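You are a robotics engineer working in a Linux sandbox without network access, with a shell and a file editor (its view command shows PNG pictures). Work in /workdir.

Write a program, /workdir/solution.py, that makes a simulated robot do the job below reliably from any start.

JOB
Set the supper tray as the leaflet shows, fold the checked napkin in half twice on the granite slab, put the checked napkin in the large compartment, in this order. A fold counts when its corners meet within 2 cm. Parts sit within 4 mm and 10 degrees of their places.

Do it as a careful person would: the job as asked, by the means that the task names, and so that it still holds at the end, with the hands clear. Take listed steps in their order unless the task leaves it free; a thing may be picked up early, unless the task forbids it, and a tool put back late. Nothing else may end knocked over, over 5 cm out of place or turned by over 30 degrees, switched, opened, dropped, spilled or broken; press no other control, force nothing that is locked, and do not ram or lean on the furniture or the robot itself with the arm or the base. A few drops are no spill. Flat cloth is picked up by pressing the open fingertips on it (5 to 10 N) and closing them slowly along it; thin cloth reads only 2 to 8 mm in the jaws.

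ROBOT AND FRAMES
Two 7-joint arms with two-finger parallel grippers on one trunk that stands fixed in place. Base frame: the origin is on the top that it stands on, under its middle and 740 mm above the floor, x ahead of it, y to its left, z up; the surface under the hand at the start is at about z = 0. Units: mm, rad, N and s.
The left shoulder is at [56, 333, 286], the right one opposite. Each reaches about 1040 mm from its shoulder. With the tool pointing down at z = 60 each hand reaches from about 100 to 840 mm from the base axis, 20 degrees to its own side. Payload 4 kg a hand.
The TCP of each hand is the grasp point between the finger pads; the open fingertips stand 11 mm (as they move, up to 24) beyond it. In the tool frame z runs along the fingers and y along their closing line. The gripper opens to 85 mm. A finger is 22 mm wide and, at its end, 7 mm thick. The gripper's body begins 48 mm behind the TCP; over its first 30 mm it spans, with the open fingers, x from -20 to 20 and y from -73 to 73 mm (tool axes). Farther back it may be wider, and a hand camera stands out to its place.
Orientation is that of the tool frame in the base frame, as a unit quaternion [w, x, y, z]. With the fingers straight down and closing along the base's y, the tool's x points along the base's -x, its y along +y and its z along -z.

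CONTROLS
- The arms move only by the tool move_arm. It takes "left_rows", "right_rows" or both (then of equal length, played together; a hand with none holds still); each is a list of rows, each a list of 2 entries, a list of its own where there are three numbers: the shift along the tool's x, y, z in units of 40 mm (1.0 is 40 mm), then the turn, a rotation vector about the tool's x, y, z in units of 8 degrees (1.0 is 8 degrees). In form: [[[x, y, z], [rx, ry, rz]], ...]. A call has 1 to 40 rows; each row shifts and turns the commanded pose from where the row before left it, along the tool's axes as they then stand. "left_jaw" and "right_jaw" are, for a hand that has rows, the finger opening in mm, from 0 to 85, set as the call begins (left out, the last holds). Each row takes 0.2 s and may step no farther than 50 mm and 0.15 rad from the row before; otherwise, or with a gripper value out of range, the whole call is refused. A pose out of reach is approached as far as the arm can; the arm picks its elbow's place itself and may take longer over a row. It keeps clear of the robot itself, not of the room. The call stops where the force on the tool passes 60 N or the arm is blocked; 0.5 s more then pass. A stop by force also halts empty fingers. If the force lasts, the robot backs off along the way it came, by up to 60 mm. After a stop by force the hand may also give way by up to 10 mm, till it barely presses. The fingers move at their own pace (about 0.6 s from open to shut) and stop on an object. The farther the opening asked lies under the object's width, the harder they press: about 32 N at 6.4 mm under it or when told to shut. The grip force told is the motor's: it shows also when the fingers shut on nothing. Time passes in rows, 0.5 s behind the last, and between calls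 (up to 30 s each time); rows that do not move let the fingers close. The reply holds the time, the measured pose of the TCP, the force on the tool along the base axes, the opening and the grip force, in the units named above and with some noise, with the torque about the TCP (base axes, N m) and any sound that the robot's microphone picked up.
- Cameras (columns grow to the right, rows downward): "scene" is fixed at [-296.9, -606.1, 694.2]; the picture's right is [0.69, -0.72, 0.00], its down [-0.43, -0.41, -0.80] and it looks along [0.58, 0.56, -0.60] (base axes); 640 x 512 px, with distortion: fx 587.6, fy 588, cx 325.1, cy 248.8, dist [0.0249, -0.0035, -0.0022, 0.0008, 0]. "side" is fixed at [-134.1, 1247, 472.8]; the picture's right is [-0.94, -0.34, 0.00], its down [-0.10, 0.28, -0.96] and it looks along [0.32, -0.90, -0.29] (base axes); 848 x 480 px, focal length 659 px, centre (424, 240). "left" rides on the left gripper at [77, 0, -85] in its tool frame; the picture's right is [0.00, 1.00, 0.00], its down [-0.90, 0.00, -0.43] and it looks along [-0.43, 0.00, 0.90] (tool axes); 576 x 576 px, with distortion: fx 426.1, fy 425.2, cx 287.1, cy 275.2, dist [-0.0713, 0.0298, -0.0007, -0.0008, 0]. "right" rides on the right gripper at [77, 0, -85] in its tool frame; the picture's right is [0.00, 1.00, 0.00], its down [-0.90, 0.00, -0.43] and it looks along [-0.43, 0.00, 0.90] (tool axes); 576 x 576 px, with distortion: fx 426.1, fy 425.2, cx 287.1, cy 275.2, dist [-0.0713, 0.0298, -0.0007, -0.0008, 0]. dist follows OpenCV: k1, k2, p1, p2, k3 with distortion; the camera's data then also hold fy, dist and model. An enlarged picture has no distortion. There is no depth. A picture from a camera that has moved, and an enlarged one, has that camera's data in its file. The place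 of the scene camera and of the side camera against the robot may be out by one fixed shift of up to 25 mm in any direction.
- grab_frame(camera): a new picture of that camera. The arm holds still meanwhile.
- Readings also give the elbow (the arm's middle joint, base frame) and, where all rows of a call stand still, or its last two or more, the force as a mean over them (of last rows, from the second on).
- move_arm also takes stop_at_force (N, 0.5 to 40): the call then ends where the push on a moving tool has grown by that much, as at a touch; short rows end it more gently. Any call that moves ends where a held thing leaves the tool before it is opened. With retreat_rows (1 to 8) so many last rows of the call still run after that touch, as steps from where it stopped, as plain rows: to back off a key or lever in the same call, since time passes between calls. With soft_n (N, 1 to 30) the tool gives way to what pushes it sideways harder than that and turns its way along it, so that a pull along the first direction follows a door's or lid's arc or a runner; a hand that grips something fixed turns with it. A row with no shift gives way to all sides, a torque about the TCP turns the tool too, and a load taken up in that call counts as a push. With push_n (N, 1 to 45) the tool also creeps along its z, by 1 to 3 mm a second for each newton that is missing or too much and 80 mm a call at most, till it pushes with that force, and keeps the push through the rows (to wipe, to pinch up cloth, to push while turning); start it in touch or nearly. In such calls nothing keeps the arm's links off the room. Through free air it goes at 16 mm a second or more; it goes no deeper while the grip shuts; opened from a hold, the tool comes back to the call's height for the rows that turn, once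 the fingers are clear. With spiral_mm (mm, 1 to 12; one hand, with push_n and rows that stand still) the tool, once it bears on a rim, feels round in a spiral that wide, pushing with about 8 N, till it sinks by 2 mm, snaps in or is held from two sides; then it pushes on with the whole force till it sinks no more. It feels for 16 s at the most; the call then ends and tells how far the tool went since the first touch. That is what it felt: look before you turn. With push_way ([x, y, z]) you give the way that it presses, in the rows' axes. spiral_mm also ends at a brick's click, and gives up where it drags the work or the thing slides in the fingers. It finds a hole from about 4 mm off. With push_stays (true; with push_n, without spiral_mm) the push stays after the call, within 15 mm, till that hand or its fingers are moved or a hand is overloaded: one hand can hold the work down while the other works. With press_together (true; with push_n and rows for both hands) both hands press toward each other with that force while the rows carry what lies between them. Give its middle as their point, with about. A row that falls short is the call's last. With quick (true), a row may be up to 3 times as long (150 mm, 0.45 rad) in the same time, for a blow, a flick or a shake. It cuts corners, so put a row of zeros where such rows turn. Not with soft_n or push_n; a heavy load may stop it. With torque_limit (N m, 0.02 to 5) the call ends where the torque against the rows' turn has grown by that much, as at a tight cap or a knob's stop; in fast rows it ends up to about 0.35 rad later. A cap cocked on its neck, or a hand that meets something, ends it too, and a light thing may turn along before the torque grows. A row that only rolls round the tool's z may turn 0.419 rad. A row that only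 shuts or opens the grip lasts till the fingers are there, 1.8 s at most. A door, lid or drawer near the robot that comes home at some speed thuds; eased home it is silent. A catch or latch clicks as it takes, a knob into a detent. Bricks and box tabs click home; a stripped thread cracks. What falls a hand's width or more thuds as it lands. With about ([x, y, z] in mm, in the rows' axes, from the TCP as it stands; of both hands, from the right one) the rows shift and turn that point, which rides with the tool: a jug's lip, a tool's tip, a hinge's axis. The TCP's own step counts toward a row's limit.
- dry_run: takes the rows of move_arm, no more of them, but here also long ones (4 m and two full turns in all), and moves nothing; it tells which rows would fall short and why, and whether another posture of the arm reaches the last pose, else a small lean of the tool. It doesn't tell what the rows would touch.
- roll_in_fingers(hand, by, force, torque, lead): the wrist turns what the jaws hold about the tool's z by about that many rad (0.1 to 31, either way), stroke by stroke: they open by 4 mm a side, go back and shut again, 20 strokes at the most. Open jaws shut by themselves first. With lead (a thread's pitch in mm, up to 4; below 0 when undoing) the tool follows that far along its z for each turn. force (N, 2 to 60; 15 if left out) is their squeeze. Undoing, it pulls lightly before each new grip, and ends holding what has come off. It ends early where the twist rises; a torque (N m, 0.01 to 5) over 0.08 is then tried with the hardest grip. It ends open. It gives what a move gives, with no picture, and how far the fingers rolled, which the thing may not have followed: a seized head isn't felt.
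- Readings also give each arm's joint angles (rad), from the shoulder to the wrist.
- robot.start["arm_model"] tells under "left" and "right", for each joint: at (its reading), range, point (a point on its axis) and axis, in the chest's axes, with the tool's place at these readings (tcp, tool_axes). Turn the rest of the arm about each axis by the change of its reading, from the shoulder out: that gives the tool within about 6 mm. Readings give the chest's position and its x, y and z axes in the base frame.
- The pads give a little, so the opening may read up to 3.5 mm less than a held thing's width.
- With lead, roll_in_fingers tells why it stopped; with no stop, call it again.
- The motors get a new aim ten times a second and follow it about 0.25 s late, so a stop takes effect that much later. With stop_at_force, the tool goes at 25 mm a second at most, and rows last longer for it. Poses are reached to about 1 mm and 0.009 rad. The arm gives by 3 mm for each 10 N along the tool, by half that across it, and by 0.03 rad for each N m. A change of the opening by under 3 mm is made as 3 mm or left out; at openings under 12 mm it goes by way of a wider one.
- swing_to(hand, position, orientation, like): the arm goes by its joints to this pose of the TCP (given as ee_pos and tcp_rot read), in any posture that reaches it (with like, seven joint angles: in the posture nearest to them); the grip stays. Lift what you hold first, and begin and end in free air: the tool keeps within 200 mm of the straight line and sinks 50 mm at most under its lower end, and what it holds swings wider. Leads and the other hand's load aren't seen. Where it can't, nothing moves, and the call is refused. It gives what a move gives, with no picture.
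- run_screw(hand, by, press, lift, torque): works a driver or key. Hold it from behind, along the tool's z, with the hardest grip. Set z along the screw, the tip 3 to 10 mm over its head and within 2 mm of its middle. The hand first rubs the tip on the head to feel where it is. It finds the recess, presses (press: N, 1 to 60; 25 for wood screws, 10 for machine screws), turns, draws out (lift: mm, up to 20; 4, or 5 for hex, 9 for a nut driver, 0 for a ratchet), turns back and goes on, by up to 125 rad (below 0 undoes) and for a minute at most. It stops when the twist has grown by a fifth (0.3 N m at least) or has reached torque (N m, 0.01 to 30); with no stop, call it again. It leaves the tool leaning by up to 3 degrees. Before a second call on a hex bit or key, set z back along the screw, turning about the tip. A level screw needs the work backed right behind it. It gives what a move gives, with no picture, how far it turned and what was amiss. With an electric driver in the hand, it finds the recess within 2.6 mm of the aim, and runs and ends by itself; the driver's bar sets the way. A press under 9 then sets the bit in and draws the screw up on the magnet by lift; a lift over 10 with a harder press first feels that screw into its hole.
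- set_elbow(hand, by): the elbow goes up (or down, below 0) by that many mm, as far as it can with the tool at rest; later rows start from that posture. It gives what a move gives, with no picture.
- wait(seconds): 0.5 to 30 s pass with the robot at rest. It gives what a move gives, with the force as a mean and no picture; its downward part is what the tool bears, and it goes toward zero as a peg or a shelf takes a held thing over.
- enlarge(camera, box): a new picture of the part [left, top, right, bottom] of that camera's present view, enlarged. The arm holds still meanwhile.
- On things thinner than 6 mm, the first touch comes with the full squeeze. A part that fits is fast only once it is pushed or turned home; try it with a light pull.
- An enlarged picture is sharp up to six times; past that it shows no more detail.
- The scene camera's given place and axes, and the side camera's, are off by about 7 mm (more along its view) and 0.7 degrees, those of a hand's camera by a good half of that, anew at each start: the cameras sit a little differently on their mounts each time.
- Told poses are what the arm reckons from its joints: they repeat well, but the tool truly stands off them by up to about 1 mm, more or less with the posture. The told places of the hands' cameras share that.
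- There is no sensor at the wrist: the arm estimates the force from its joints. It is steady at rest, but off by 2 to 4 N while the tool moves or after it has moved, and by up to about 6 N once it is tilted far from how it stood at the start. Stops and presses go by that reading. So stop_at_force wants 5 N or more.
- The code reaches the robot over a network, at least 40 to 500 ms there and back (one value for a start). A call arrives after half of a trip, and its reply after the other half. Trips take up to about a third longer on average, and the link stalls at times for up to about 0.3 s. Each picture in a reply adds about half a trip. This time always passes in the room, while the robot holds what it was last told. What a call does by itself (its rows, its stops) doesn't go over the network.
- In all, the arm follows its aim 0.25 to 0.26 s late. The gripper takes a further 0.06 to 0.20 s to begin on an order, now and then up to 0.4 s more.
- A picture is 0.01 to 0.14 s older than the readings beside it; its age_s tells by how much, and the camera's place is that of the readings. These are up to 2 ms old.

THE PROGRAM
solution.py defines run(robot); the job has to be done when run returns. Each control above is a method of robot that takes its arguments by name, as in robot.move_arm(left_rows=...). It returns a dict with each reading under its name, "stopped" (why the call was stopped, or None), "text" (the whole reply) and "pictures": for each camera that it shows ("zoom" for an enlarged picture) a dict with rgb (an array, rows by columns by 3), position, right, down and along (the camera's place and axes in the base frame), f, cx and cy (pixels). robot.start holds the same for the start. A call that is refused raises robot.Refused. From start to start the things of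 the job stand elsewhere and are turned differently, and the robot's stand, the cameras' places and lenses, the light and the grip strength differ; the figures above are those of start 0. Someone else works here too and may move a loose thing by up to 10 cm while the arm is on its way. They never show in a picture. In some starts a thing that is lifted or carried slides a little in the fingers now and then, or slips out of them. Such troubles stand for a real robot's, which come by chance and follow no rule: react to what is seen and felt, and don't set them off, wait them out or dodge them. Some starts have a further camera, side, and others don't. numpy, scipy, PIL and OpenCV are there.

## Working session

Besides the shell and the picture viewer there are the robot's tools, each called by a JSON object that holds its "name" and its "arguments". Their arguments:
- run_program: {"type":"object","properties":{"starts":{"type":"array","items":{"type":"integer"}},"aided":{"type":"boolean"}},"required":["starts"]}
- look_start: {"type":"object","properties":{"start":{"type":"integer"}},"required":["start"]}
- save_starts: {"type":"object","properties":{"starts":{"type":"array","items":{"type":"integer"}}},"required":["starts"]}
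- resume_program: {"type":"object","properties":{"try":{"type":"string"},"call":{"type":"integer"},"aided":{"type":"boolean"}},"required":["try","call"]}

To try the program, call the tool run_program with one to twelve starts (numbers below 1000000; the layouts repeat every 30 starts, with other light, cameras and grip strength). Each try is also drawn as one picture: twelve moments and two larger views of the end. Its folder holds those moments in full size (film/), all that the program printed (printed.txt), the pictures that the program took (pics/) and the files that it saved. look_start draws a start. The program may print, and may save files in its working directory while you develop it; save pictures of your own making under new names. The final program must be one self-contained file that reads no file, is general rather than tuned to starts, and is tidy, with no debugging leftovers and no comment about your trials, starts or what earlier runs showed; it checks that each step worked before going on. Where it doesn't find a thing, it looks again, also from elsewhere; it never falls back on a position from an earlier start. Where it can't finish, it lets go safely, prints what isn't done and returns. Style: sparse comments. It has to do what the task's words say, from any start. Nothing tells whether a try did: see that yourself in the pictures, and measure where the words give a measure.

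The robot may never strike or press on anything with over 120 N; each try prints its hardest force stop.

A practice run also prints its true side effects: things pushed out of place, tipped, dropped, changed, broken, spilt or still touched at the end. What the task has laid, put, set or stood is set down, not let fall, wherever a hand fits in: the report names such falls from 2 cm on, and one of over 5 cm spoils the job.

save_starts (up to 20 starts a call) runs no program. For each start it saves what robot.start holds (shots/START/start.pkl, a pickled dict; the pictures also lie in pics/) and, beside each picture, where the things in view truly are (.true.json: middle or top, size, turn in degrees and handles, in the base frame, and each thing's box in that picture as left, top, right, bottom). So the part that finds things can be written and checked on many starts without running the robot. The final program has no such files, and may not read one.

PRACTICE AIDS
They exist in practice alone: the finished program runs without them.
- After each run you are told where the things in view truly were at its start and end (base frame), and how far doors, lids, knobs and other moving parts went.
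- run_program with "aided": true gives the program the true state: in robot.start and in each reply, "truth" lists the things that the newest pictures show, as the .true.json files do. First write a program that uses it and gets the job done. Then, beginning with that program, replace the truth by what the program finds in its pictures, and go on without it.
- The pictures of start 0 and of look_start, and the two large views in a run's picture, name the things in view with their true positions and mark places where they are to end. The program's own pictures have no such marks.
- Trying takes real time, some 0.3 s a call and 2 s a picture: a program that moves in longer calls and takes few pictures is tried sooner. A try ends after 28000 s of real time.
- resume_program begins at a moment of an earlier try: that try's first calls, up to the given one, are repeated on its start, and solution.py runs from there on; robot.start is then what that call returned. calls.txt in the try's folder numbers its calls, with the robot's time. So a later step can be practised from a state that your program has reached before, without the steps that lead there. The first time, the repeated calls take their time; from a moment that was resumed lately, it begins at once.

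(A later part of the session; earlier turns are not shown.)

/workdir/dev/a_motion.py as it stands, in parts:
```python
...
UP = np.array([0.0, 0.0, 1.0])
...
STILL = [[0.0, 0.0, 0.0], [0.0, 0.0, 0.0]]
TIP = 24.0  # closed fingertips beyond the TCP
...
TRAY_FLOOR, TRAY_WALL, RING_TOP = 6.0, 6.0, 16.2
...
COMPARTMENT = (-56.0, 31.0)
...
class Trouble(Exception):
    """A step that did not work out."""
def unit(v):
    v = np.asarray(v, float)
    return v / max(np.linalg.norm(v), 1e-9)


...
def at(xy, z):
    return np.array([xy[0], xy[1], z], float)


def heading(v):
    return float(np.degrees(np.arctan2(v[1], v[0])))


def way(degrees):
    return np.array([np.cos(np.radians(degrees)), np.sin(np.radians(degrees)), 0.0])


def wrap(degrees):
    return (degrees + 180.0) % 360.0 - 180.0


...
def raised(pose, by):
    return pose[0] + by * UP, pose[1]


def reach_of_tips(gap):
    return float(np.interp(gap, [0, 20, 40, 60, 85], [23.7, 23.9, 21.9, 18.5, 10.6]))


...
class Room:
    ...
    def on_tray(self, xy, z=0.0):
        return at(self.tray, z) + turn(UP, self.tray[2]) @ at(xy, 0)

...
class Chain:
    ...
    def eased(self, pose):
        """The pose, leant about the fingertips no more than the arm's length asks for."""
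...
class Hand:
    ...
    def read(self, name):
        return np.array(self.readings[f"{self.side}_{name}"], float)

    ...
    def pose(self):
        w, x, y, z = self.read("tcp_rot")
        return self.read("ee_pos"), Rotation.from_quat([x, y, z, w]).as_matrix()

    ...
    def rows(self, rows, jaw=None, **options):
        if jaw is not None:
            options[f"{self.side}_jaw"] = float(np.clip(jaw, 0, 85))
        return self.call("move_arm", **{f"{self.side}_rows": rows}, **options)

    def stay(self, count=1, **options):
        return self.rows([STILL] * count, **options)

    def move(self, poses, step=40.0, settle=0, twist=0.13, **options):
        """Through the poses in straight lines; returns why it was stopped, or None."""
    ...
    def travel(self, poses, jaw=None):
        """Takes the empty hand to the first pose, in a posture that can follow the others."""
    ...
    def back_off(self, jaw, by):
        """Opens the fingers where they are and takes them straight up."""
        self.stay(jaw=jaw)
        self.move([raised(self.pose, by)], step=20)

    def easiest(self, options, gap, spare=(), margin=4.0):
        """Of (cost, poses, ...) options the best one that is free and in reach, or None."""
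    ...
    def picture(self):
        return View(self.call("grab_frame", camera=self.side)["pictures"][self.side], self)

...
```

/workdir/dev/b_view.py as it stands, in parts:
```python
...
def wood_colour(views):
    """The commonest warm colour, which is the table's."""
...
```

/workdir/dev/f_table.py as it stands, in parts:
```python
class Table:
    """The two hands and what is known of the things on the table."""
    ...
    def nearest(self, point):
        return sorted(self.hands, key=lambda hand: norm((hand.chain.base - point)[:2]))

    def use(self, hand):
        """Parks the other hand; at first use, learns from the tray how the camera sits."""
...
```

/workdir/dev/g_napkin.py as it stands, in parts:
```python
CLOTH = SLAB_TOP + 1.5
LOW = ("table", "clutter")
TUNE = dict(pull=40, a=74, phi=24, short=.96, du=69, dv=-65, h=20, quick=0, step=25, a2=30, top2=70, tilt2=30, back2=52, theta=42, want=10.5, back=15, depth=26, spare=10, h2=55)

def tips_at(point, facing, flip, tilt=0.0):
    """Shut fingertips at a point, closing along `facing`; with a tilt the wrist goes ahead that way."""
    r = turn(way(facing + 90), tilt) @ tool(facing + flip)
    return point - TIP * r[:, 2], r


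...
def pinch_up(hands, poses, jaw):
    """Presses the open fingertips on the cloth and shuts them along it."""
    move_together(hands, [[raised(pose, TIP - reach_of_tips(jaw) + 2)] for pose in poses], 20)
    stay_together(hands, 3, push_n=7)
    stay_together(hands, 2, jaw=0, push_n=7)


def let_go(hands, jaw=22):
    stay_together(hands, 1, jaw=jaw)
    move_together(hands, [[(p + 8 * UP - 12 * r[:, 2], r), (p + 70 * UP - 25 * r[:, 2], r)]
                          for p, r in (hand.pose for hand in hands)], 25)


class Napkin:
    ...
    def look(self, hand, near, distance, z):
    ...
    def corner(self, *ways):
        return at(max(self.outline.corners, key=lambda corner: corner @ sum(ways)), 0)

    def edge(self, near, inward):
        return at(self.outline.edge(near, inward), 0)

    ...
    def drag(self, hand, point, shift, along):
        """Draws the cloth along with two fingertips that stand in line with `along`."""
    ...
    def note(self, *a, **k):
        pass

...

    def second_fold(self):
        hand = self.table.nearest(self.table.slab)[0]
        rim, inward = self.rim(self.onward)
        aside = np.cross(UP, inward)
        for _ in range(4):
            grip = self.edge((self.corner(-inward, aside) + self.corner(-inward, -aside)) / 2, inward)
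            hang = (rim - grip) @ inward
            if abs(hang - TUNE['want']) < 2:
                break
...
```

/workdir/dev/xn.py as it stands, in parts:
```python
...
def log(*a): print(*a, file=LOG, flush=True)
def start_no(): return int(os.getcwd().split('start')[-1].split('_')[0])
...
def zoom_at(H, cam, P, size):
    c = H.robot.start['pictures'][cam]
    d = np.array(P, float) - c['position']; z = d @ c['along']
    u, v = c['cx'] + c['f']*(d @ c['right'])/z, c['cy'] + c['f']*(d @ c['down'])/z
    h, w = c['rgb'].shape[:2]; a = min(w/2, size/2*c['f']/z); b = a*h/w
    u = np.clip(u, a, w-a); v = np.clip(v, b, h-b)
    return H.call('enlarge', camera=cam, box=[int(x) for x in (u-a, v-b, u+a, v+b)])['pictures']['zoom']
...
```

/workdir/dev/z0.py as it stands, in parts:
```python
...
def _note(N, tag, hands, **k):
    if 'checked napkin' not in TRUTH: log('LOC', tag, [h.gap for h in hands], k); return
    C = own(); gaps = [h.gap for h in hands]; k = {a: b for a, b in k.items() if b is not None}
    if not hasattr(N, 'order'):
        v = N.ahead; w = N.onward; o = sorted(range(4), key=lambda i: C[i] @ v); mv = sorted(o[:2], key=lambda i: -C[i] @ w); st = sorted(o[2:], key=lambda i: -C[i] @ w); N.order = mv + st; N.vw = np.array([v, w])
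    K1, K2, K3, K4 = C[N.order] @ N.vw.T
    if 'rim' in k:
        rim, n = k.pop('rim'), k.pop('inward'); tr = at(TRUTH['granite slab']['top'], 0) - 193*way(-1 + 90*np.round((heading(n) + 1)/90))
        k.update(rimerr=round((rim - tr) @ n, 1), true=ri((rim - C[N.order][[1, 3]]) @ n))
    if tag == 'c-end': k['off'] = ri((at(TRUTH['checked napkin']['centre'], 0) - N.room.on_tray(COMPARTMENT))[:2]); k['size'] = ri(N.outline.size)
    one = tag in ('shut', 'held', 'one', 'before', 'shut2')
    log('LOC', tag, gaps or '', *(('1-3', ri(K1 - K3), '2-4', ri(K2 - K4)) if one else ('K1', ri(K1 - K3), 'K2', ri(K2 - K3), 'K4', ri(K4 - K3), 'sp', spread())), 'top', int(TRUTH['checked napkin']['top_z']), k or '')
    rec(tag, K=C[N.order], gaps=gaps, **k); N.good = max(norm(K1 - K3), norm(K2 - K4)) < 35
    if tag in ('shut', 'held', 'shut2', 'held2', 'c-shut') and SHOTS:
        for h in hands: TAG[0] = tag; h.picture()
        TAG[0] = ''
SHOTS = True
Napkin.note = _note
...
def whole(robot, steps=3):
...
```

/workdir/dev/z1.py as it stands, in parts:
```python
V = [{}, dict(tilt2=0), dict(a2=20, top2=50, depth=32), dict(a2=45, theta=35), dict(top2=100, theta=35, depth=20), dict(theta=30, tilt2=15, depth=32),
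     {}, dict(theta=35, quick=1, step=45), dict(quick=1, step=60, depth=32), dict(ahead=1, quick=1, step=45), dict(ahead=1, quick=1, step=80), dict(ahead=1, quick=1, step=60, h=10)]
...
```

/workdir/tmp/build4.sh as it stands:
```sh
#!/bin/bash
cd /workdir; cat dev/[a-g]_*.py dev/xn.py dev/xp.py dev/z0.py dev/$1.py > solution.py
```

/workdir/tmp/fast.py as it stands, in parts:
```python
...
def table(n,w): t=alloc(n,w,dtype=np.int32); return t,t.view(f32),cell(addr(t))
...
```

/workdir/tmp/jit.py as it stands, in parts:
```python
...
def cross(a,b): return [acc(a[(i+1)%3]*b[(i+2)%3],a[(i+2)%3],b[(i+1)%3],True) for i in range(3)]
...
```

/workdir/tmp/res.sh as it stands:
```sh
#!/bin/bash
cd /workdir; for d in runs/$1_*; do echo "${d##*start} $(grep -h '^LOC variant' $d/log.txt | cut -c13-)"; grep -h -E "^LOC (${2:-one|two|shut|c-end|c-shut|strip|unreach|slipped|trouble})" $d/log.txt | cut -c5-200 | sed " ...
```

```bash
cd /workdir && cat dev/f_table.py; cat dev/xn.py dev/xp.py
```

```text
class Table:
    """The two hands and what is known of the things on the table."""

    def __init__(self, robot):
        self.room, readings = Room(), dict(robot.start)
        self.hands = [Hand(robot, readings, self.room, side) for side in ("left", "right")]
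        self.parts = make_parts()
        self.slab = None

    def nearest(self, point):
        return sorted(self.hands, key=lambda hand: norm((hand.chain.base - point)[:2]))

    def use(self, hand):
        """Parks the other hand; at first use, learns from the tray how the camera sits."""
        for other in self.hands:
            if other is not hand:
                other.park()
        if self.room.tray is None or hand.calibrated:
            return []
        middle = at(self.room.tray, 12)
        yaws = heading(hand.chain.base - middle) + np.arange(-40, 41, 20)
        views = [hand.look_at(middle, distance, yaws + turned, raise_by=6)
                 for turned, distance in ((-90, 440), (0, 320), (90, 440))]
        place, mount, share = fit_tray([self.bare(view) for view in views], self.room.tray, hand.mount,
                                       (10, 10, 1.5, *MOUNT_GIVE))
        if share < 0.7:
            raise Trouble("the tray doesn't show where it was seen")
        self.note_tray(place)
        hand.mount, hand.calibrated = mount, True
        return views

    def bare(self, view):
        """The view without the parts on the tray."""
        view = copy(view)
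        view.free = view.free.copy()
        for part in self.parts:
            if part.pose and self.room.level(part.pose[0]):
                view.hide(part.body())
        return view

    def overview(self, offset=0):
        views = []
        for hand in self.hands:
            for other in self.hands:
                if other is not hand:
                    other.park()
            for bearing in offset + np.array([-55, 0, 55]):
                with suppress(Trouble):
                    views.append(hand.look_at(at(hand.chain.base + 370 * way(bearing), 0), 620, [bearing + 180], raise_by=6))
            if hand.wood is None and any(view.hand is hand for view in views):
                hand.wood = wood_colour([view for view in views if view.hand is hand])
        return views

    def survey(self, offset):
        """Finds the tray, the leaflets, the napkin and the parts from high above."""
        room = self.room
        room.posts["unseen"] = [((400, 0), 2000, 280)]
        views = self.overview(offset)
        del room.posts["unseen"]
        fits = [fit_tray([min(views, key=lambda view: norm(view.position - at(guess, 0)))], guess, np.zeros(6), (10, 10, 2))
                for guess in spot_tray(views)[:3]]
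        room.tray = max(fits, key=lambda fit: fit[2])[0]
        room.leaflets, self.slab = spot_leaflets(views, room.tray), spot_napkin(views)
        if self.slab is None or not room.leaflets:
            raise Trouble("the napkin or the leaflet wasn't found")
        self.hands = self.nearest(room.on_tray((0, 100)))
        views += self.use(self.hands[0])
        for view in views:
            view.seat(view.hand.mount)
        room.leaflets = spot_leaflets([view for view in views if view.hand.calibrated], room.tray, room.leaflets)
        for part in self.parts:
            self.search(part, views)
        room.clutter = spot_clutter(views, room, self.slab)

    def get_bearings(self):
        for offset in (0, 20):
            with suppress(Trouble):
                return self.survey(offset)
        self.survey(-20)

    def note(self, part, pose):
        part.pose = pose
        self.room.posts[part.name] = part.posts()

    def note_tray(self, place):
        for part in self.parts:
            if part.placed:
                self.note(part, (part.pose[0] + self.place_of(part, place) - self.place_of(part), part.pose[1]))
        self.room.tray = place

    def search(self, part, views, fallen=False):
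        pose, share = find_part(views, part, self.room, None, fallen)
        if share < 0.5:
            raise Trouble(f"the {part.name} wasn't found")
        self.note(part, pose)

    def notice(self, view, part, sought=True):
        """Brings the part's pose up to date; False if the picture doesn't show it."""
        if not sought and view.sample(part.body()[None], view.free).mean() < 0.9:
            return False
        fits = [fit_part(view, part, part.pose, (4, 4, 0, 0, 0, 3))]
        if fits[0][1] < 0.8:
            fits.append(find_part([view], part, self.room, part.pose[0], sought))
            fits.append(fit_leaning(view, part, fits[0][0], self.room) if sought else (None, 0.0))
        pose, share = max(fits, key=lambda fit: fit[1])
        if share < (0.55 if sought else 0.7):
            return False
        self.note(part, part.turned(view, pose))
        return True

    def look_for(self, part):
        """Looks at the part from above, and farther round if it has gone."""
        for distance in (330, 480, None, 330):
            if distance is None:
                self.search(part, self.overview(12), fallen=True)
                continue
            near = norm(part.pose[0] - self.hands[0].chain.base) < 700
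            hand = self.hands[0] if near else self.nearest(part.pose[0])[0]
            self.use(hand)
            view = hand.look_at(part.pose[0], distance)
            for other in self.parts:
                if other is not part and not other.placed:
                    self.notice(view, other, sought=False)
            if self.notice(view, part):
                return
        raise Trouble(f"the {part.name} wasn't found")

    def see_tray(self, view, span):
        """The tray's place as a near picture shows it, looked for within `span` of the last."""
        view, last = self.bare(view), self.room.tray
        fits = [fit_tray([view], last + [x, y, 0], view.hand.mount, (2, 2, 0.4), (5, 3, 2))
                for x, y in product(np.linspace(-span, span, 2 + span // 3), repeat=2)]
        place, _, share = max(fits, key=lambda fit: fit[2] - 0.02 * norm(fit[0] - last))
        return place if share > 0.45 else last

    def place_of(self, part, tray=None):
        tray = self.room.tray if tray is None else tray
        if part.under:
            cup = self.parts[0]
            return cup.pose[0] + self.place_of(cup, tray) - self.place_of(cup) + (cup.top - 7) * UP
        spot = RINGS[part.name][:2] if part.name in RINGS else SPOON_PLACE
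        return at(tray, TRAY_FLOOR) + turn(UP, tray[2]) @ at(spot, 0)

    def goals(self, part):
        """The part's place, then ways to put it into the large compartment and take it anew from there."""
        yield (self.place_of(part), turn(UP, self.room.tray[2])), part.period or 30
        middle, trial = self.room.on_tray(COMPARTMENT, TRAY_FLOOR), copy(part)
        yield (middle, np.eye(3)), 30
        for yaw in range(0, 360 * part.lies, 30):
            trial.pose = middle + (part.radius + 1) * UP, turn(UP, yaw) @ part.pose[1]
            if plan_move(self.hands, trial, (middle, np.eye(3)), 30, ()):
                yield trial.pose, 360

    def take(self, move):
        """Grips the part as planned; False if it has moved or the fingers missed it."""
        hand, part = move.hand, move.part
        hand.travel(move.poses(), jaw=move.opening)
        for _ in range(3):
            before = part.pose
            if not self.notice(hand.picture(), part) or part.moved(move.start) > 9:
                return False
            if part.moved(before) < 2.5:
                break
        hover, grasp = move.poses()[:2]
        hand.move([hover])
        if not hand.move([grasp], step=5, stop_at_force=8):
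            pose, share = fit_part(hand.picture(), part, part.pose, (4, 4, 0, 0, 0, 2))
            if share > 0.4 and norm(pose[0] - part.pose[0]) < 5:
                hand.stay(jaw=0)
                if abs(hand.gap - part.width) < 4.5:
                    return True
                hand.stay(jaw=move.opening)
        hand.move([hover], step=20)
        return False

    def put(self, move):
        """Carries the part to its goal and sets it down; False if it slipped out."""
        hand, part = move.hand, move.part
        stop = hand.move(move.poses()[2:-1], step=20)
        part.pose = compose(hand.pose, move.hold)
        if hand.gap < part.width - 4.5:
            self.note(part, (at(part.pose[0], self.room.level(part.pose[0])), upright(part.pose[1])))
            hand.back_off(move.opening, 70)
            self.note_tray(self.see_tray(hand.look_at(at(self.room.tray, 12), 400), 14))
            return False
        goal = at(part.pose[0], move.goal[0][2] if part.lies else self.room.level(part.pose[0])), part.pose[1]
        if not stop:
            view = hand.picture()
            give = (4, 1.5, 1.5 if isinstance(part, Spoon) else 4, 1, 3 if isinstance(part, Cup) else 1.5, 1)
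            pose, share = fit_part(view, part, part.pose, give, hand.pose)
            if share > 0.4:
                part.pose, move.hold = pose, compose(inverse(hand.pose), pose)
            shift = self.place_of(part, self.see_tray(view, 3)) - self.place_of(part)
            goal = move.goal[0] + shift + part.bias, move.goal[1]
        seat = move.tool_at(goal)
        if not stop:
            hand.move([raised(seat, 15)], step=10, settle=1)
        hand.move([raised(seat, -5)], step=2, stop_at_force=6)
        if hand.pose[0][2] - seat[0][2] > 4.5 and not stop and not isinstance(part, Spoon):
            hand.stay(3, push_n=8, spiral_mm=3, push_way=(hand.pose[1].T @ -UP).tolist())
        self.note(part, goal)
        hand.back_off(part.width + 16, part.top - part.tips + 28)
        return norm(goal[0] - self.place_of(part)) < 15

    def sits(self, hand, part):
        """Whether the part is seen in its place. Nothing guides the spoon, so its aim is corrected."""
        loose = isinstance(part, Spoon)
        view = hand.look_at((2 * self.place_of(part) + at(self.room.tray, 0)) / 3, 320)
        self.note_tray(self.see_tray(view, 10))
        pose, share = fit_part(view, part, (self.place_of(part), part.pose[1]), (4, 4, 0, 0, 0, 3))
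        if share < 0.6:
            return False
        self.note(part, part.turned(view, pose))
        off = pose[0] - self.place_of(part)
        twist = (heading(part.pose[1][:, 0]) - self.room.tray[2] + 60) % 120 - 60 if part.period else 0
        if loose and 2.2 < norm(off) < 6:
            part.bias = part.bias - 0.6 * off
        return norm(off) < (2.2 if loose else 2.8) and abs(twist) < 6.5

    def set_part(self, part):
        shunned, why = [], f"the {part.name} doesn't sit in its place"
        for _ in range(10):
            try:
                self.look_for(part)
                move = next(filter(None, (plan_move(self.hands, part, *goal, shunned) for goal in self.goals(part))), None)
                if move is None:
                    self.room.clutter = None
                    raise Trouble(f"no way to take the {part.name} to its place")
                self.use(move.hand)
                shunned.append((move.hand, move.tool_at(part.pose)[1]))
                if self.take(move):
                    shunned.pop()
                    part.placed = self.put(move) and self.sits(move.hand, part)
                elif part.moved(move.start) > 20:
                    shunned.pop()
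            except Trouble as trouble:
                why = trouble
            if part.placed:
                return
        raise Trouble(why)

import os, time, pickle
from itertools import combinations
np.set_printoptions(precision=1, suppress=True, linewidth=200)
LOG = open('log.txt', 'a')
def log(*a): print(*a, file=LOG, flush=True)
def start_no(): return int(os.getcwd().split('start')[-1].split('_')[0])
_call = Hand.call
TRUTH = {}
def _logged(self, control, **k):
    t = time.time()
    r = _call(self, control, **k); h = self.side
    for x in r.get('truth', []): TRUTH[x['name']] = x
    if h+'_ee_pos' in r:
        known = ('_ee_pos','_tcp_rot','_ft_force','_torque','_finger_gap','_grasp_force','_joint angles','_elbow','chest','time','joints allow','mean force','stops so far')
        extra = [l[:200] for l in r['text'].split('\n') if not any(x in l.split(':')[0] for x in known)]
        log('%.1f' % r['time'], control, h, {a: (len(v) if 'rows' in a and not isinstance(v, int) else v) for a, v in k.items() if a not in ('hand','position','orientation','like')}, '->', r[h+'_ee_pos'], 'F', r[h+'_ft_force'], 'T', r[h+'_torque'], 'gap', r[h+'_finger_gap'], r[h+'_grasp_force'], 'q', np.round(r[h+'_joint angles'], 2).tolist(), extra or '', 'real %.1f' % (time.time()-t))
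    return r
Hand.call = _logged
def zoom_at(H, cam, P, size):
    c = H.robot.start['pictures'][cam]
    d = np.array(P, float) - c['position']; z = d @ c['along']
    u, v = c['cx'] + c['f']*(d @ c['right'])/z, c['cy'] + c['f']*(d @ c['down'])/z
    h, w = c['rgb'].shape[:2]; a = min(w/2, size/2*c['f']/z); b = a*h/w
    u = np.clip(u, a, w-a); v = np.clip(v, b, h-b)
    return H.call('enlarge', camera=cam, box=[int(x) for x in (u-a, v-b, u+a, v+b)])['pictures']['zoom']
def own(): return np.array(TRUTH['checked napkin']['own_corners'])
def setup(robot, sides=('right',)):
    for x in robot.start['truth']: TRUTH[x['name']] = x
    slab = np.array(TRUTH['granite slab']['top']); tray = slab + [-14, 370, 0]
    room = Room(); room.tray = np.array([tray[0], tray[1], -1.0]); room.leaflets = [(at(np.array(TRUTH['leaflet']['centre']) - [96, -2, 0], 0), -1.0, 212) if 'leaflet' in TRUTH else (at(tray + [193, 46, 0], 0), -1.0, 232), (at(tray + [193, 820, 0], 0), -1.0, 235)]
    for n, r, h in (('soup cup', 42, 68), ('soup cup cover', 42, 34), ('salt pot', 17, 54), ('pepper pot', 17, 54), ('relish dish', 26, 32)):
        if n in TRUTH: room.posts[n] = [(TRUTH[n]['centre'][:2], r, h)]
    rd = dict(robot.start); hands = {s: Hand(robot, rd, room, s) for s in ('left', 'right')}
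    L = hands['left']; L.travel([L.cartesian([118, 420, 350, 0, 0, 0])])
    H = hands['right']; b = heading(H.chain.base - tray)
    views = [H.look_at(at(tray, 12), 440, [b + o + d for d in (0, -20, 20, -40, 40)], raise_by=6) for o in (-80, 0, 80)]
    room.tray, H.mount, q = fit_tray(views, room.tray, H.mount, True)
    log('calibrated', room.tray, H.mount.round(2).tolist(), q)
    pickle.dump(H.mount, open('mount.pkl', 'wb'))
    return hands, slab
def look_cloth(H, near, dist, tag, z=9.5):
    V = H.look_at(at(near, z), dist, [89, 179, 269, 359]); O = see_napkin(V, at(near, z))
    log('PIC', tag, 'size', O.size, 'whole', O.whole)
    return O
class Fr:
    def __init__(s, K1, u, v, order): s.K1, s.u, s.v, s.order = at(K1, 0), u, v, list(order)
    def P(s, a, b): return s.K1 + a*s.u + b*s.v
    def n(s, f): return np.sin(np.radians(f))*s.u + np.cos(np.radians(f))*s.v
    def hd(s, f): return heading(s.n(f))
    def note(s, tag):
        t = TRUTH['checked napkin']; c = own()[s.order]
        L = np.array([[round((k - s.K1) @ s.u), round((k - s.K1) @ s.v), k[2]] for k in c]).astype(int)
        log('LOC', tag, L.tolist(), 'top', int(t['top_z']), t['lies_open'], (L[0]-L[2])[:2].tolist(), (L[1]-L[3])[:2].tolist(), 'sp', int(max(norm(a-b) for a, b in combinations(c, 2)))); return c
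def track5(pts, flip, z0):
    out = []
    for p, h, hd, t, *r in pts:
        R = turn(np.cross(UP, way(hd)), t) @ turn(way(hd), r[0] if r else 0) @ tool(hd + flip)
        out.append((at(p, z0 + h) - TIP*R[:, 2], R))
    return out
def rollpath(F, g, end, D, phi1, h, k, last, tilt, t0=0, tend=30, roll=0, rise=45, hend=12, hd0=0):
    D0 = norm(at(end - g, 0)); f0 = np.degrees(np.arctan2((end-g) @ F.u, (end-g) @ F.v))
    pts = [(g, 0, F.hd(hd0), t0, roll), (g + 0.3*rise*F.n(0), 0.6*rise, F.hd(hd0*0.7 + k*phi1*0.3), t0 + (tilt-t0)*0.6, roll*0.6), (g + 0.9*rise*F.n(phi1/2), rise, F.hd(hd0*0.3 + k*phi1*0.7), tilt, roll*0.3), (g + D*F.n(phi1), 30 + (h-20), F.hd(k*phi1), tilt)]
    for s in np.linspace(0, 1, 7)[1:]:
        f = phi1 + (f0-phi1)*s
        pts.append((g + (D + (D0-D)*s)*F.n(f), h if s < 0.9 else hend, F.hd(k*phi1*(1-s) + last*s), min(tilt, tend + 45*(1-s))))
    return pts
def pinch(H, pose, jaw, force=7, lift=0.0):
    p, R = pose; p = p + (TIP - reach_of_tips(jaw))*R[:, 2] + lift*UP
    H.move([(p + 2*UP, R)], step=20, jaw=jaw)
    H.stay(3, push_n=force)
    H.stay(2, push_n=force, jaw=0)
    log('pinched', H.gap)
def release(H, v, kind, z0, opening=22):
    H.stay(1, jaw=opening)
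    p, R = H.pose
    if kind == 0:
        H.move([(p + 8*UP - 12*R[:, 2], R), (p - 25*R[:, 2] + 70*UP, R)], step=25)
    else:
        low = (hand_points(int(opening))[:40*3] @ R.T + p)[:, 2].min()
        low = (hand_points(int(opening)) @ R.T + p)[:, 2].min()
        p = p + (z0 + 1.5 - low)*UP
        H.move([(p, R), (p + kind*v, R), (p + (kind + 10)*v + 70*UP, R)], step=12)
import json
def rec(kind, **k):
    with open('rec.jsonl', 'a') as f: print(json.dumps(dict(kind=kind, **k), default=lambda x: np.round(np.asarray(x, float), 1).tolist()), file=f)
def loc(F): return np.array([[(k - F.K1) @ F.u, (k - F.K1) @ F.v, k[2]] for k in own()[F.order]])
def roll2(F, g, end, D, P):
    phi, h, k, last, tilt, rise, hd0 = (P[x] for x in 'phi h k last tilt rise hd0'.split()); t0 = P.get('t0', 0)
    D0 = norm(at(end - g, 0)); f0 = np.degrees(np.arctan2((end-g) @ F.u, (end-g) @ F.v)); y1 = k*phi - hd0
    pts = [(g, 0, F.hd(hd0), t0), (g + 0.3*rise*F.n(hd0), 0.6*rise, F.hd(hd0*0.7 + y1*0.3), t0 + (tilt-t0)*0.6), (g + 0.9*rise*F.n((phi + hd0)/2), rise, F.hd(hd0*0.3 + y1*0.7), tilt), (g + D*F.n(phi), 10 + h, F.hd(y1), tilt, P['roll']*0.5)]
    for s in np.linspace(0, 1, 7)[1:]:
        f = phi + (f0-phi)*s; b = np.sin(np.pi*s)
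        pts.append((g + (D + (D0-D)*s + P['bulge']*b)*F.n(f), h if s < 0.9 else P.get('hend', 12), F.hd(k*phi*(1-s) + last*s - hd0 + P['ymid']*b), min(tilt, P.get('tend', 30) + 45*(1-s)), P['roll']*(b if s > 0.5 else 0.5 + b/2)))
    return pts
def pinch2(H, F, inner, hd, flip, jaw, dh, force, still, ztop):
    """inner: where the inner finger's face stands."""
    n = way(hd); tl = lambda g: -np.degrees(np.arcsin(min(dh/max(g, 14), 0.14)))
    p, R = track5([(inner - jaw/2*n, -dh/2, hd, tl(jaw))], flip, ztop)[0]
    p = p + (TIP - reach_of_tips(jaw))*R[:, 2]
    H.move([(p + 2*UP, R)], step=20, jaw=jaw, settle=1)
    H.stay(3, push_n=force)
    gs = [jaw] + [g for g in np.arange(jaw - 8, 13, -8)] + [0]
    for g0, g1 in zip(gs, gs[1:]):
        R = H.pose[1]
        shift = R.T @ (n*(g0 - g1)/2*still*(1 if g1 else 0.5)) - [0, 0, reach_of_tips(g1) - reach_of_tips(g0)]
        spin = R.T @ np.cross(UP, n)*(tl(g1) - tl(g0))
        H.rows([[(shift/40).tolist(), (spin/8).tolist()], STILL], jaw=g1, push_n=force)
    log('pinched', H.gap)
def feasible(H, W, gap=0):
    if os.environ.get("DBG"): log("feas", H.room.clearance(W, gap, ("table",)), H.chain.follow(H.joints[None], subdivide(H.pose, W, 40)), H.joints.round(2).tolist())
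    return H.room.clearance(W, gap, ('table',)) > 5 and H.chain.follow(H.joints[None], subdivide(H.pose, W, 40))[0] < 0.97
def errs(F, tag, **k):
    L = loc(F); log('LOC', tag, L[:, :2].round().astype(int).tolist(), 'top', int(TRUTH['checked napkin']['top_z']), (L[0]-L[2])[:2].round().astype(int).tolist(), (L[1]-L[3])[:2].round().astype(int).tolist(),
        'sp', int(max(norm((a-b)[:2]) for a, b in combinations(L, 2))), k or ''); rec(tag, K=L, **k); return L
def rub(H, p, d, force, z=10.5, jaw=0):
    d = at(d, 0); hd = heading(d)
    path = lambda f: [(at(p, z + 45 + TIP), tool(hd + f)), (at(p, z + 3 + TIP), tool(hd + f)), (at(p + d, z + TIP), tool(hd + f)), (at(p + d, z + 45 + TIP), tool(hd + f))]
    b = H.easiest([(abs(H.polar(path(f)[0])[3] - H.polar(H.pose)[3])/900, path(f)) for f in (0, 90, 180, -90)], jaw, spare=('table',))
    if b is None: log('LOC unreachable rub'); return
    W = b[1]; H.travel(W, jaw=jaw); H.move(W[1:2], step=25); H.stay(3, push_n=force); q, R = H.pose
    H.move([(q + d, R)], step=6, push_n=force, settle=1); q, R = H.pose
    H.move([(q + 45*UP, R)], step=25)
def straddle(H, pose, jaw, force):
    p, R = pose; p = p + (TIP - reach_of_tips(jaw))*R[:, 2]
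    H.move([(p + 2*UP, R)], step=20, jaw=jaw, settle=1); H.stay(3, push_n=force)
    gs = [jaw] + [g for g in np.arange(jaw - 12, 13, -12)] + [0]
    for g0, g1 in zip(gs, gs[1:]):
        H.rows([[[0, 0, -(reach_of_tips(g1) - reach_of_tips(g0))/40], [0, 0, 0]], STILL], jaw=g1, push_n=force)
    log('pinched', H.gap)
NAMES = dict(cup='soup cup', cover='soup cup cover', dish='relish dish', salt='salt pot', pepper='pepper pot', spoon='beech soup spoon')
COUNT = [0]; LAST = {}; HELD = [None]; TAG = ['']
_logged2 = Hand.call
def tpose(n):
    t = TRUTH[NAMES[n]]; return at(t['centre'], t['foot_top_z'][0]), turn(UP, t['yaw'] + 90)
def _watch(self, control, **k):
    try: r = _logged2(self, control, **k)
    except self.robot.Refused as e: log('LOC refused', control, e); raise
    COUNT[0] += 1
    if r.get('stopped') and 'stop_at_force' not in k: log('LOC stopped', r['stopped'])
    if 'spiral_mm' in k: log('LOC spiral', [l for l in r['text'].split('\n') if 'spiral' in l or 'touch' in l or 'felt' in l])
    for n, t in TRUTH.items():
        if 'centre' not in t or n in ('empanada', 'checked napkin'): continue
        s = np.array([*t['centre'], t.get('yaw', 0), t.get('tilt', 0)], float)
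        if HELD[0] and n == NAMES[HELD[0]]: pass
        elif n in LAST and (norm((s - LAST[n])[:3]) > 2.5 or s[4] - LAST[n][4] > 3): log('LOC moved', n, LAST[n], s, 'call', COUNT[0], control, self.pose[0])
        LAST[n] = s
    return r
Hand.call = _watch
_picture = Hand.picture
def _tagged(self):
    v = _picture(self)
    with open('views.pkl', 'ab') as f: pickle.dump(dict(tag=TAG[0], call=COUNT[0], side=self.side, pose=self.pose, gap=self.gap, mount=self.mount, wood=self.wood, truth=dict(TRUTH), tray=self.room.tray), f)
    return v
Hand.picture = _tagged
def trace(owner, name, show=None, tag=True):
    f = getattr(owner, name) if owner else globals()[name]
    def g(*a, **k):
        old = TAG[0]; part = next((x for x in a if isinstance(x, Part)), None) or next((x.part for x in a if isinstance(x, Move)), None)
        if tag: TAG[0] = name + (' ' + part.name if part else '')
        if name == 'put': HELD[0] = part.name
        try: r = f(*a, **k)
        except Trouble as e: log('LOC trouble in', name, e); raise
        finally:
            TAG[0] = old
            if name == 'put': HELD[0] = None
        if show:
            text = show(r, part, *a)
            if text is not None: log('LOC', name, part.name if part else '', text, '#%d' % COUNT[0])
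        return r
    setattr(owner, name, g) if owner else globals().__setitem__(name, g)
def err(part): return (part.pose[0] - tpose(part.name)[0]) if NAMES[part.name] in TRUTH else None
trace(Table, 'overview'); trace(Table, 'use', lambda r, p, T, h: (h.side, T.room.tray, h.mount) if r else None)
trace(Table, 'survey', lambda r, p, T, o: ([l[0] for l in T.room.leaflets], [(q.name, q.pose[0][:2]) for q in T.parts]))
trace(Table, 'look_for'); trace(Table, 'take', lambda r, p, T, m: None if r else (r, m.hand.gap, err(p))); trace(Table, 'put', lambda r, p, T, m: None if r else r)
trace(Table, 'sits', lambda r, p, T, h, _: (bool(r), 'off', (p.pose[0] - T.place_of(p))[:2], 'true', NAMES[p.name] in TRUTH and (tpose(p.name)[0] - T.place_of(p, np.array([*TRUTH['supper tray']['centre'][:2], TRUTH['supper tray']['yaw'] + 90])), TRUTH[NAMES[p.name]]['tilt'], TRUTH[NAMES[p.name]]['yaw'])))
trace(Table, 'see_tray', lambda r, p, T, v, span: r - T.room.tray if norm(r - T.room.tray) > 3 or norm(r - T.room.tray) == 0 else None, False)
trace(Hand, 'travel', None, False)
trace(None, 'plan_move', lambda r, p, *a: None if r else 'none')
```

```bash
cd /workdir && cat >> dev/z0.py <<'EOF'
_use0 = Table.use
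def _use1(T, hand):
    v = _use0(T, hand)
    if v and hand.wood is None: hand.wood = wood_colour(v)
    return v
Table.use = _use1
EOF
bash tmp/build4.sh z1; cat tmp/tagm.py
```

```text
import sys,glob,pickle,cv2,numpy as np; sys.path.insert(0,'/workdir/tmp'); from mont import mont
run,cols,size=sys.argv[1],int(sys.argv[2]),int(sys.argv[3]); tags=sys.argv[4].split(','); only=sys.argv[5:]; ims=[];lb=[]
for d in sorted(glob.glob('/workdir/runs/%s_*'%run),key=lambda d:int(d.split('start')[1])):
    if only and not any(d.endswith(o) for o in only): continue
    V=[]
    with open(d+'/views.pkl','rb') as f:
        while True:
            try: V.append(pickle.load(f))
            except EOFError: break
    P=[p for p in sorted(glob.glob(d+'/pics/*.png'),key=lambda p:int(p.split('/')[-1].split('_')[0])) if '/000_' not in p]; Hd=[p for p in P if p.endswith(('left.png','right.png'))]; Z=[p for p in P if p.endswith('zoom.png')]
    for t in tags:
        fs=[Z[int(t[1:])]] if t[0]=='#' and int(t[1:])<len(Z) else Z if t=='zoom' else [p for p,v in zip(Hd,V) if v['tag']==t]
        for p in fs:
            im=cv2.imread(p); h,w=im.shape[:2]; im=im[:,(w-h)//2:(w+h)//2] if w>h else im[:440,68:508] if t not in('shut','held','lift','c-shut') else im
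            ims.append(cv2.resize(im,(size,size),interpolation=cv2.INTER_AREA)); lb.append(d.split('start')[1]+' '+t)
mont(ims,'/workdir/tmp/m1.png',cols,1,lb)
```

{"name": "run_program", "arguments": {"starts": [8280], "aided": true}}

```text
start 8280: the program ran to its end; ended at 143 s after 60 calls; force stops 0; side effects: none; picture: runs/038_start8280/film.png
truly, at the start (base frame, mm): soup cup middle [277.0, 378.0, 34.0], turned -109.0 degrees; soup cup cover middle [344.0, 318.0, 17.0], turned -93.0 degrees; salt pot middle [447.0, 454.0, 27.0], turned 125.0 degrees; pepper pot middle [530.0, 531.0, 27.0], turned -140.0 degrees; relish dish middle [460.0, 334.0, 16.0], turned -91.0 degrees; beech soup spoon middle [193.0, 418.0, 7.0], turned -59.0 degrees; checked napkin middle [371.0, -241.0, 8.0], its own corners [[209.0, -69.0, 9.0], [202.0, -392.0, 9.0], [525.0, -406.0, 9.0], [532.0, -82.0, 9.0]], 100% lying open; granite slab top [371.0, -240.0, 8.0], turned -91.0 degrees; large compartment top [301.0, 161.0, 6.0], turned -91.0 degrees; leaflet middle [646.0, 176.0, 133.0], turned -91.0 degrees; supper tray middle [357.0, 130.0, 9.0], turned -91.0 degrees; empanada middle [422.0, 624.0, 23.0], turned -88.0 degrees; empanada middle [340.0, 626.0, 23.0], turned -97.0 degrees; walnut board middle [340.0, 626.0, 6.0], turned -91.0 degrees
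truly, at the end (base frame, mm): soup cup middle [277.0, 378.0, 34.0], turned -109.0 degrees; soup cup cover middle [344.0, 318.0, 17.0], turned -93.0 degrees; salt pot middle [447.0, 454.0, 27.0], turned 125.0 degrees; pepper pot middle [530.0, 531.0, 27.0], turned -140.0 degrees; relish dish middle [460.0, 334.0, 16.0], turned -91.0 degrees; beech soup spoon middle [193.0, 418.0, 7.0], turned -59.0 degrees; checked napkin middle [317.0, 172.0, 21.0], its own corners [[298.0, 230.0, 7.0], [262.0, 226.0, 7.0], [343.0, 167.0, 7.0], [328.0, 158.0, 7.0]], 21% lying open; granite slab top [371.0, -240.0, 8.0], turned -91.0 degrees; large compartment top [301.0, 161.0, 6.0], turned -91.0 degrees; supper tray middle [357.0, 130.0, 9.0], turned -91.0 degrees; leaflet middle [646.0, 176.0, 133.0], turned -91.0 degrees
```

```bash
cd /workdir && bash tmp/res.sh 038 'shut|held|one|before|shut2|two|c-|trouble|stopped'; python tmp/tagm.py 038 5 300 'flat,shut,held,one,dragged,shut2,held2,two,c-shut,end'
```

```text
8280 {}
   shut [2.1,2.1] 1-3 [-288,-12] 2-4 [-282,-5] top 25 
   held [2.1,2.1] 1-3 [-40,-6] 2-4 [-36,0] top 35 
   one  1-3 [-16,-9] 2-4 [-13,1] top 27 
   before [23.9] 1-3 [-16,-8] 2-4 [-13,2] top 27 {hang: np.float64(9.5),rimerr: np.float64(-0.3),true: [6,8]}
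   shut2 [2.1] 1-3 [-17,-8] 2-4 [-8,3] top 32 
   held2 [2.1] K1 [-11,-5] K2 [-7,0] K4 [-6,-4] sp 12 top 32 
   two  K1 [-10,-5] K2 [-7,0] K4 [-5,-4] sp 11 top 32 
   c-shut [10.4] K1 [-10,-6] K2 [-6,-1] K4 [-5,-12] sp 13 top 31 {facing: -91}
   c-held [2.1] K1 [-34,-69] K2 [-49,-61] K4 [39,-9] sp 102 top 59 
   c-end  K1 [-31,-72] K2 [-46,-62] K4 [36,-5] sp 100 top 59 {off: [17,9],size: [163,123]}
```

View /workdir/tmp/m1.png

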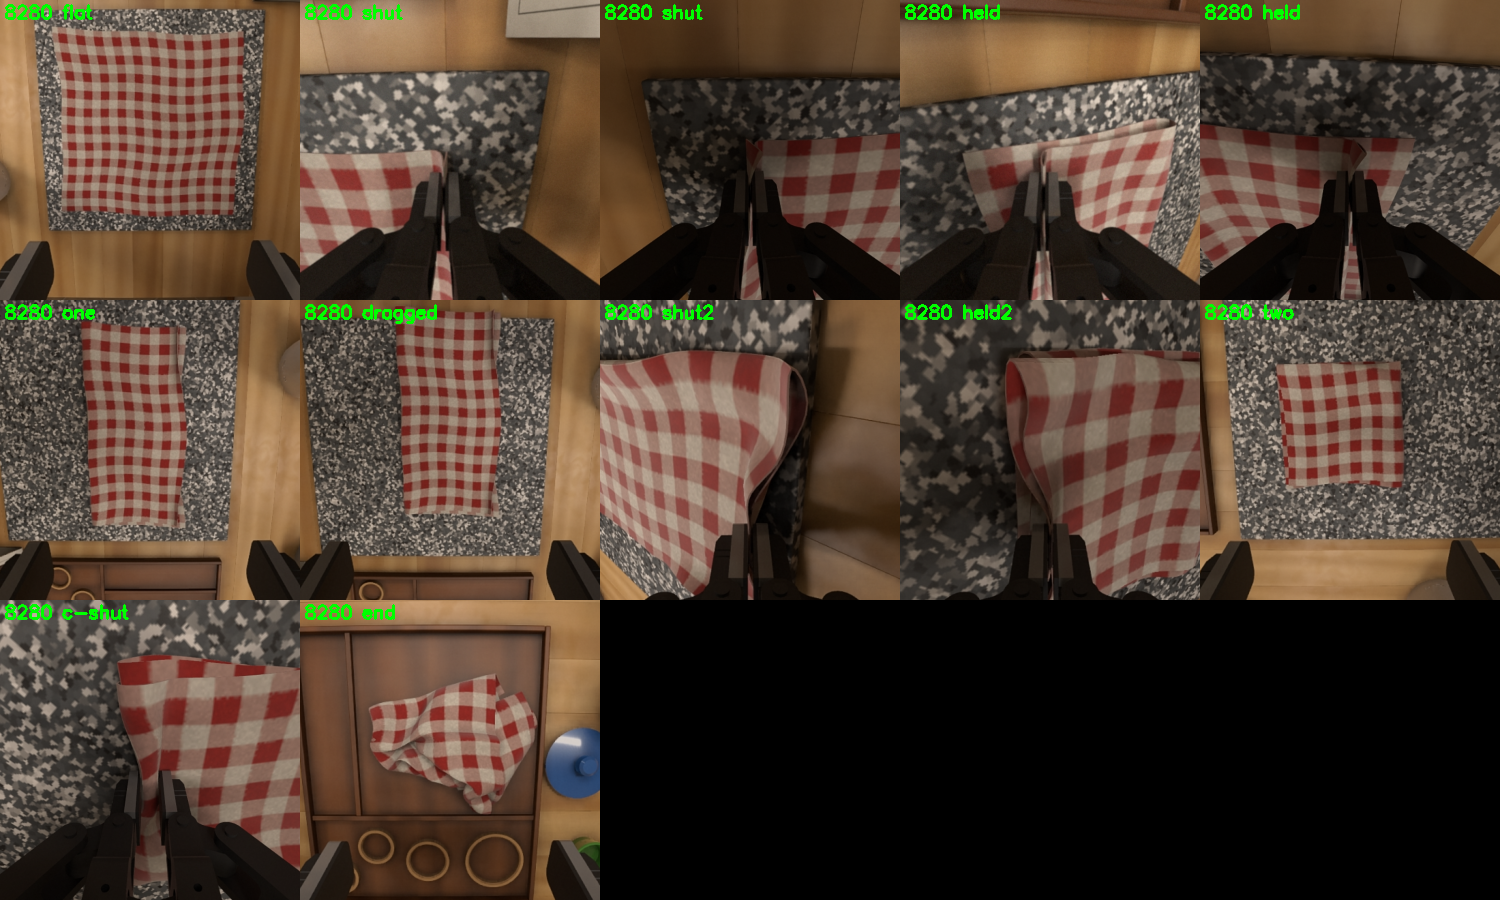

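```bash
cd /workdir && grep -h -E "LOC (c-shut|c-end|c-held)" runs/03[0-6]_*/log.txt | cut -c1-170 | head -30; python - <<'EOF'
import re
s=open('dev/g_napkin.py').read()
a=s.index("    def second_fold(self):")
s=s[:a]+'''    def draw_over(self, hand, inward, want, z):
        """Draws the cloth till one side juts over the slab's edge; gives that side's middle, the way in and the jut."""
        rim, inward = self.rim(inward)
        for left in range(4, -1, -1):
            aside = np.cross(UP, inward)
            grip = self.edge((self.corner(-inward, aside) + self.corner(-inward, -aside)) / 2, inward)
            jut = (rim - grip) @ inward
            if abs(jut - want) < 2 or not left:
                break
            self.drag(hand, grip + TUNE['press'] * inward, (jut - want) * inward, aside)
            self.look(hand, grip + (jut - want + 125) * inward, 470, z)
            rim, inward = self.rim(inward)
        return grip + jut * inward, inward, jut

    def scoop(self, foot, inward, jut, flip, jaw, deep=4):
        """The way of a finger that slips under the jutting cloth and lifts it off the slab."""
        lean = TUNE['theta']
        r = tips_at(foot, heading(inward), flip, -lean)[1]
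        low = 7 * np.sin(np.radians(lean)) + 0.5
        lift = jaw / 2 * (np.cos(np.radians(lean)) * inward + np.sin(np.radians(lean)) * UP) - reach_of_tips(jaw) * r[:, 2]
        return [(at(foot + far * inward, z) + lift, r) for far, z in ((-jut - 9, 60), (-jut - 9, low), (-3, low), (0, low + 9.5), (deep, low + 9.5))]

    def second_fold(self):
        hand = self.table.nearest(self.table.slab)[0]
        foot, inward, hang = self.draw_over(hand, self.onward, TUNE['want'], CLOTH + 1.5)
        start, target = self.corner(-inward, self.ahead), self.corner(inward, self.ahead)
        ahead = unit(target - start)
        end = foot + ((target - foot) @ ahead - TUNE['back'] - (hang - 10) * 1.5) * ahead
        facing, lean, h = heading(inward), TUNE['theta'], TUNE['h2']
        spin = 2 * wrap(heading(ahead) - facing)
        options = []
        for flip in (90, -90):
            path = self.scoop(foot, inward, hang, flip, 24)
            tip = path[-1][0] + TIP * path[-1][1][:, 2]
            path += [hand.chain.eased(tips_at(at(tip + s * (end - tip), CLOTH + 2.5 + z), facing + s * spin, flip, tilt))
                     for s, z, tilt in ((0.1, 0.6 * h, -0.6 * lean), (0.25, h, -0.2 * lean), (0.5, h, 18), (0.75, 0.8 * h, 30), (0.92, 0.5 * h, 30), (1, 12, 30))]
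            options.append((0, path))
        best = hand.easiest(options, 24, LOW)
        if best is None:
            raise Trouble("the napkin's end is out of reach")
        path = best[1]
        hand.travel(path, jaw=24)
        self.note('before', [hand], hang=round(float(hang), 1), rim=foot, inward=inward)
        hand.move(path[1:2], step=15, settle=1)
        hand.move(path[2:5], step=3)
        hand.stay(jaw=0)
        self.note('shut2', [hand])
        stop = hand.move(path[5:], step=25)
        self.note('held2', [hand], stop=stop)
        let_go([hand])
        self.onward = ahead
        self.look(hand, (foot + end) / 2 + 80 * ahead, 380, CLOTH + 6)

    def put_away(self):
        """Takes the folded napkin by its last fold, lets it hang and trails it into the compartment."""
        box, inward, depth, mode = self.room.on_tray(COMPARTMENT), self.onward, TUNE['depth'], TUNE['mode']
        inward = {'edge': -inward, 'side': -self.ahead}.get(mode, inward)
        jaw, length = depth + TUNE['spare'], 160 - depth
        hands = self.table.nearest((box + self.outline.centre) / 2)
        if mode == 'scoop':
            hands = self.table.nearest(self.table.slab)[:1]
            grip, inward, jut = self.draw_over(hands[0], inward, TUNE['jut'], CLOTH + 2)
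            self.note('c-drawn', [], jut=round(float(jut), 1))
            jaw, depth, length = 40, 15, 145
        else:
            grip = self.edge(self.outline.centre, inward) + (depth - jaw / 2) * inward
        for hand in hands:
            options = []
            for facing, flip in product(self.room.tray[2] + np.array([90, 0, -90, 180]), (90, -90)):
                end, back = box + (88 - depth) * way(facing), -way(facing)
                if mode == 'scoop':
                    path = self.scoop(grip, inward, jut, -flip, jaw, TUNE['deep'])
                    path += [hand.chain.eased(tips_at(at(grip + far * inward, z), heading(-inward), flip, t)) for far, z, t in ((15, 60, 35), (45, 120, 20), (90, length + 50, 0))]
                else:
                    path = [tips_at(at(grip + far * inward, z), heading(-inward), flip) for far, z in ((0, 70), (0, 13), (0, 50), (30, 120), (70, length + 50))]
                path += [hand.chain.eased(tips_at(at(end + far * back, z), facing, flip, tilt)) for far, z, tilt in
                         ((length + 90, length + 50, 9), (length + 40, length + 10, 15), (70, 60, 30), (25, 32, 20), (0, 12, TUNE['tend']))]
                options.append((abs(wrap(facing - heading(-inward))) / 400, path, hand, facing))
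            best = hand.easiest(options, jaw, LOW + ("tray",))
            if best:
                break
        else:
            raise Trouble("the compartment is out of reach")
        path = best[1]
        self.table.use(hand)
        hand.travel(path, jaw=jaw)
        if mode == 'scoop':
            hand.move(path[1:2], step=15, settle=1)
            hand.move(path[2:5], step=3)
            hand.stay(jaw=0)
            path = path[3:]
        elif TUNE['still']:
            hand.move([raised(path[1], TIP - reach_of_tips(jaw) + 2)], step=20)
            hand.stay(3, push_n=7)
            gaps = [*np.arange(jaw, 13, -10), 0]
            for a, b in zip(gaps, gaps[1:]):
                shift = hand.pose[1].T @ (inward * (a - b) / 2 * (1 if b else 0.5)) - [0, 0, reach_of_tips(b) - reach_of_tips(a)]
                hand.rows([[(shift / 40).tolist(), [0, 0, 0]], STILL], jaw=b, push_n=7)
        else:
            pinch_up([hand], path[1:2], jaw)
        self.note('c-shut', [hand], facing=round(best[3]))
        hand.move(path[2:5], step=25)
        self.note('c-up', [hand])
        stop = hand.move(path[5:], step=25)
        self.note('c-held', [hand], stop=stop)
        if TUNE['tend']:
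            let_go([hand])
        else:
            hand.back_off(30, 70)
        self.look(hand, box, 330, TRAY_FLOOR + 7)
'''
s=s.replace("depth=26, spare=10,","depth=26, spare=10, mode='pinch', still=0, jut=18, deep=6, tend=0, press=48,")
open('dev/g_napkin.py','w').write(s)
z=open('dev/z0.py').read()
z=z.replace("k.update(rimerr=round((rim - tr) @ n, 1)","k.update(rimerr=round(float((rim - tr) @ n), 1)")
z=z.replace("'held2', 'c-shut') and SHOTS:\n        for h in hands: TAG[0] = tag; h.picture()\n","'held2', 'c-shut') and tag in SHOTS:\n        for h in hands: TAG[0] = tag; h.picture()\n    if tag == 'c-up' and tag in SHOTS:\n        zoom_at(hands[0], 'scene', hands[0].pose[0] - 80*UP, 380)\n    if 1:\n")
z=z.replace("SHOTS = True","SHOTS = ('c-shut', 'c-up')")
open('dev/z0.py','w').write(z)
open('dev/z2.py','w').write('''V = [dict(mode='scoop'), dict(depth=40), dict(depth=36, still=1), dict(mode='edge', depth=36, spare=10), dict(mode='scoop', jut=25, deep=10, tend=25), dict(mode='edge', depth=30, spare=16, still=1),
     dict(mode='scoop'), dict(depth=40), dict(depth=36, still=1), dict(mode='edge', depth=36, spare=10), dict(mode='scoop', jut=25, deep=10, tend=25), dict(depth=26, still=1)]
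def run(robot):
    v = V[(start_no()//30) % 12]; TUNE.update(v); log('LOC variant', v); whole(robot, 1 if 'ahead' in v else 3)
''')
EOF
bash tmp/build4.sh z2; for s in 8640 8672 8707 8743 8760 8792 8821 8853 8903 8911 8943 8971; do python tmp/mock.py $s > /dev/null 2>tmp/err.txt; echo $s $(grep -E "trouble|c-shut" tmp/mk_start$s/log.txt | tail -1 | cut -c1-150) $(tail -1 tmp/err.txt); done
```

```text
LOC c-shut [[65, -6], [72, -4], [50, 13], [66, 8]] top 42 [15, -19] [6, -12] sp 27 {'gap': 1.7, 't': 30}
LOC c-end [[-410, -142], [-408, -157], [-318, -35], [-317, -48]] top 40 [-92, -106] [-91, -108] sp 151 {'off': [7.0, -35.0]}
8640 LOC c-shut [4.0] K1 [0, 0] K2 [0, 0] K4 [0, 0] sp 0 top 11 {'facing': -91}
8672 LOC c-shut [4.0] K1 [0, 0] K2 [0, 0] K4 [0, 0] sp 0 top 11 {'facing': -91}
8707 LOC c-shut [4.0] K1 [0, 0] K2 [0, 0] K4 [0, 0] sp 0 top 11 {'facing': -91}
8743 LOC c-shut [4.0] K1 [0, 0] K2 [0, 0] K4 [0, 0] sp 0 top 11 {'facing': 89}
8760 LOC c-shut [4.0] K1 [0, 0] K2 [0, 0] K4 [0, 0] sp 0 top 11 {'facing': -91}
8792 LOC c-shut [4.0] K1 [0, 0] K2 [0, 0] K4 [0, 0] sp 0 top 11 {'facing': -1}
8821 LOC c-shut [4.0] K1 [0, 0] K2 [0, 0] K4 [0, 0] sp 0 top 11 {'facing': -91}
8853 LOC c-shut [4.0] K1 [0, 0] K2 [0, 0] K4 [0, 0] sp 0 top 11 {'facing': 89}
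8903 LOC c-shut [4.0] K1 [0, 0] K2 [0, 0] K4 [0, 0] sp 0 top 11 {'facing': 89}
8911 LOC c-shut [4.0] K1 [0, 0] K2 [0, 0] K4 [0, 0] sp 0 top 11 {'facing': -91}
8943 LOC c-shut [4.0] K1 [0, 0] K2 [0, 0] K4 [0, 0] sp 0 top 11 {'facing': -1}
8971 LOC c-shut [4.0] K1 [0, 0] K2 [0, 0] K4 [0, 0] sp 0 top 11 {'facing': -91}
```

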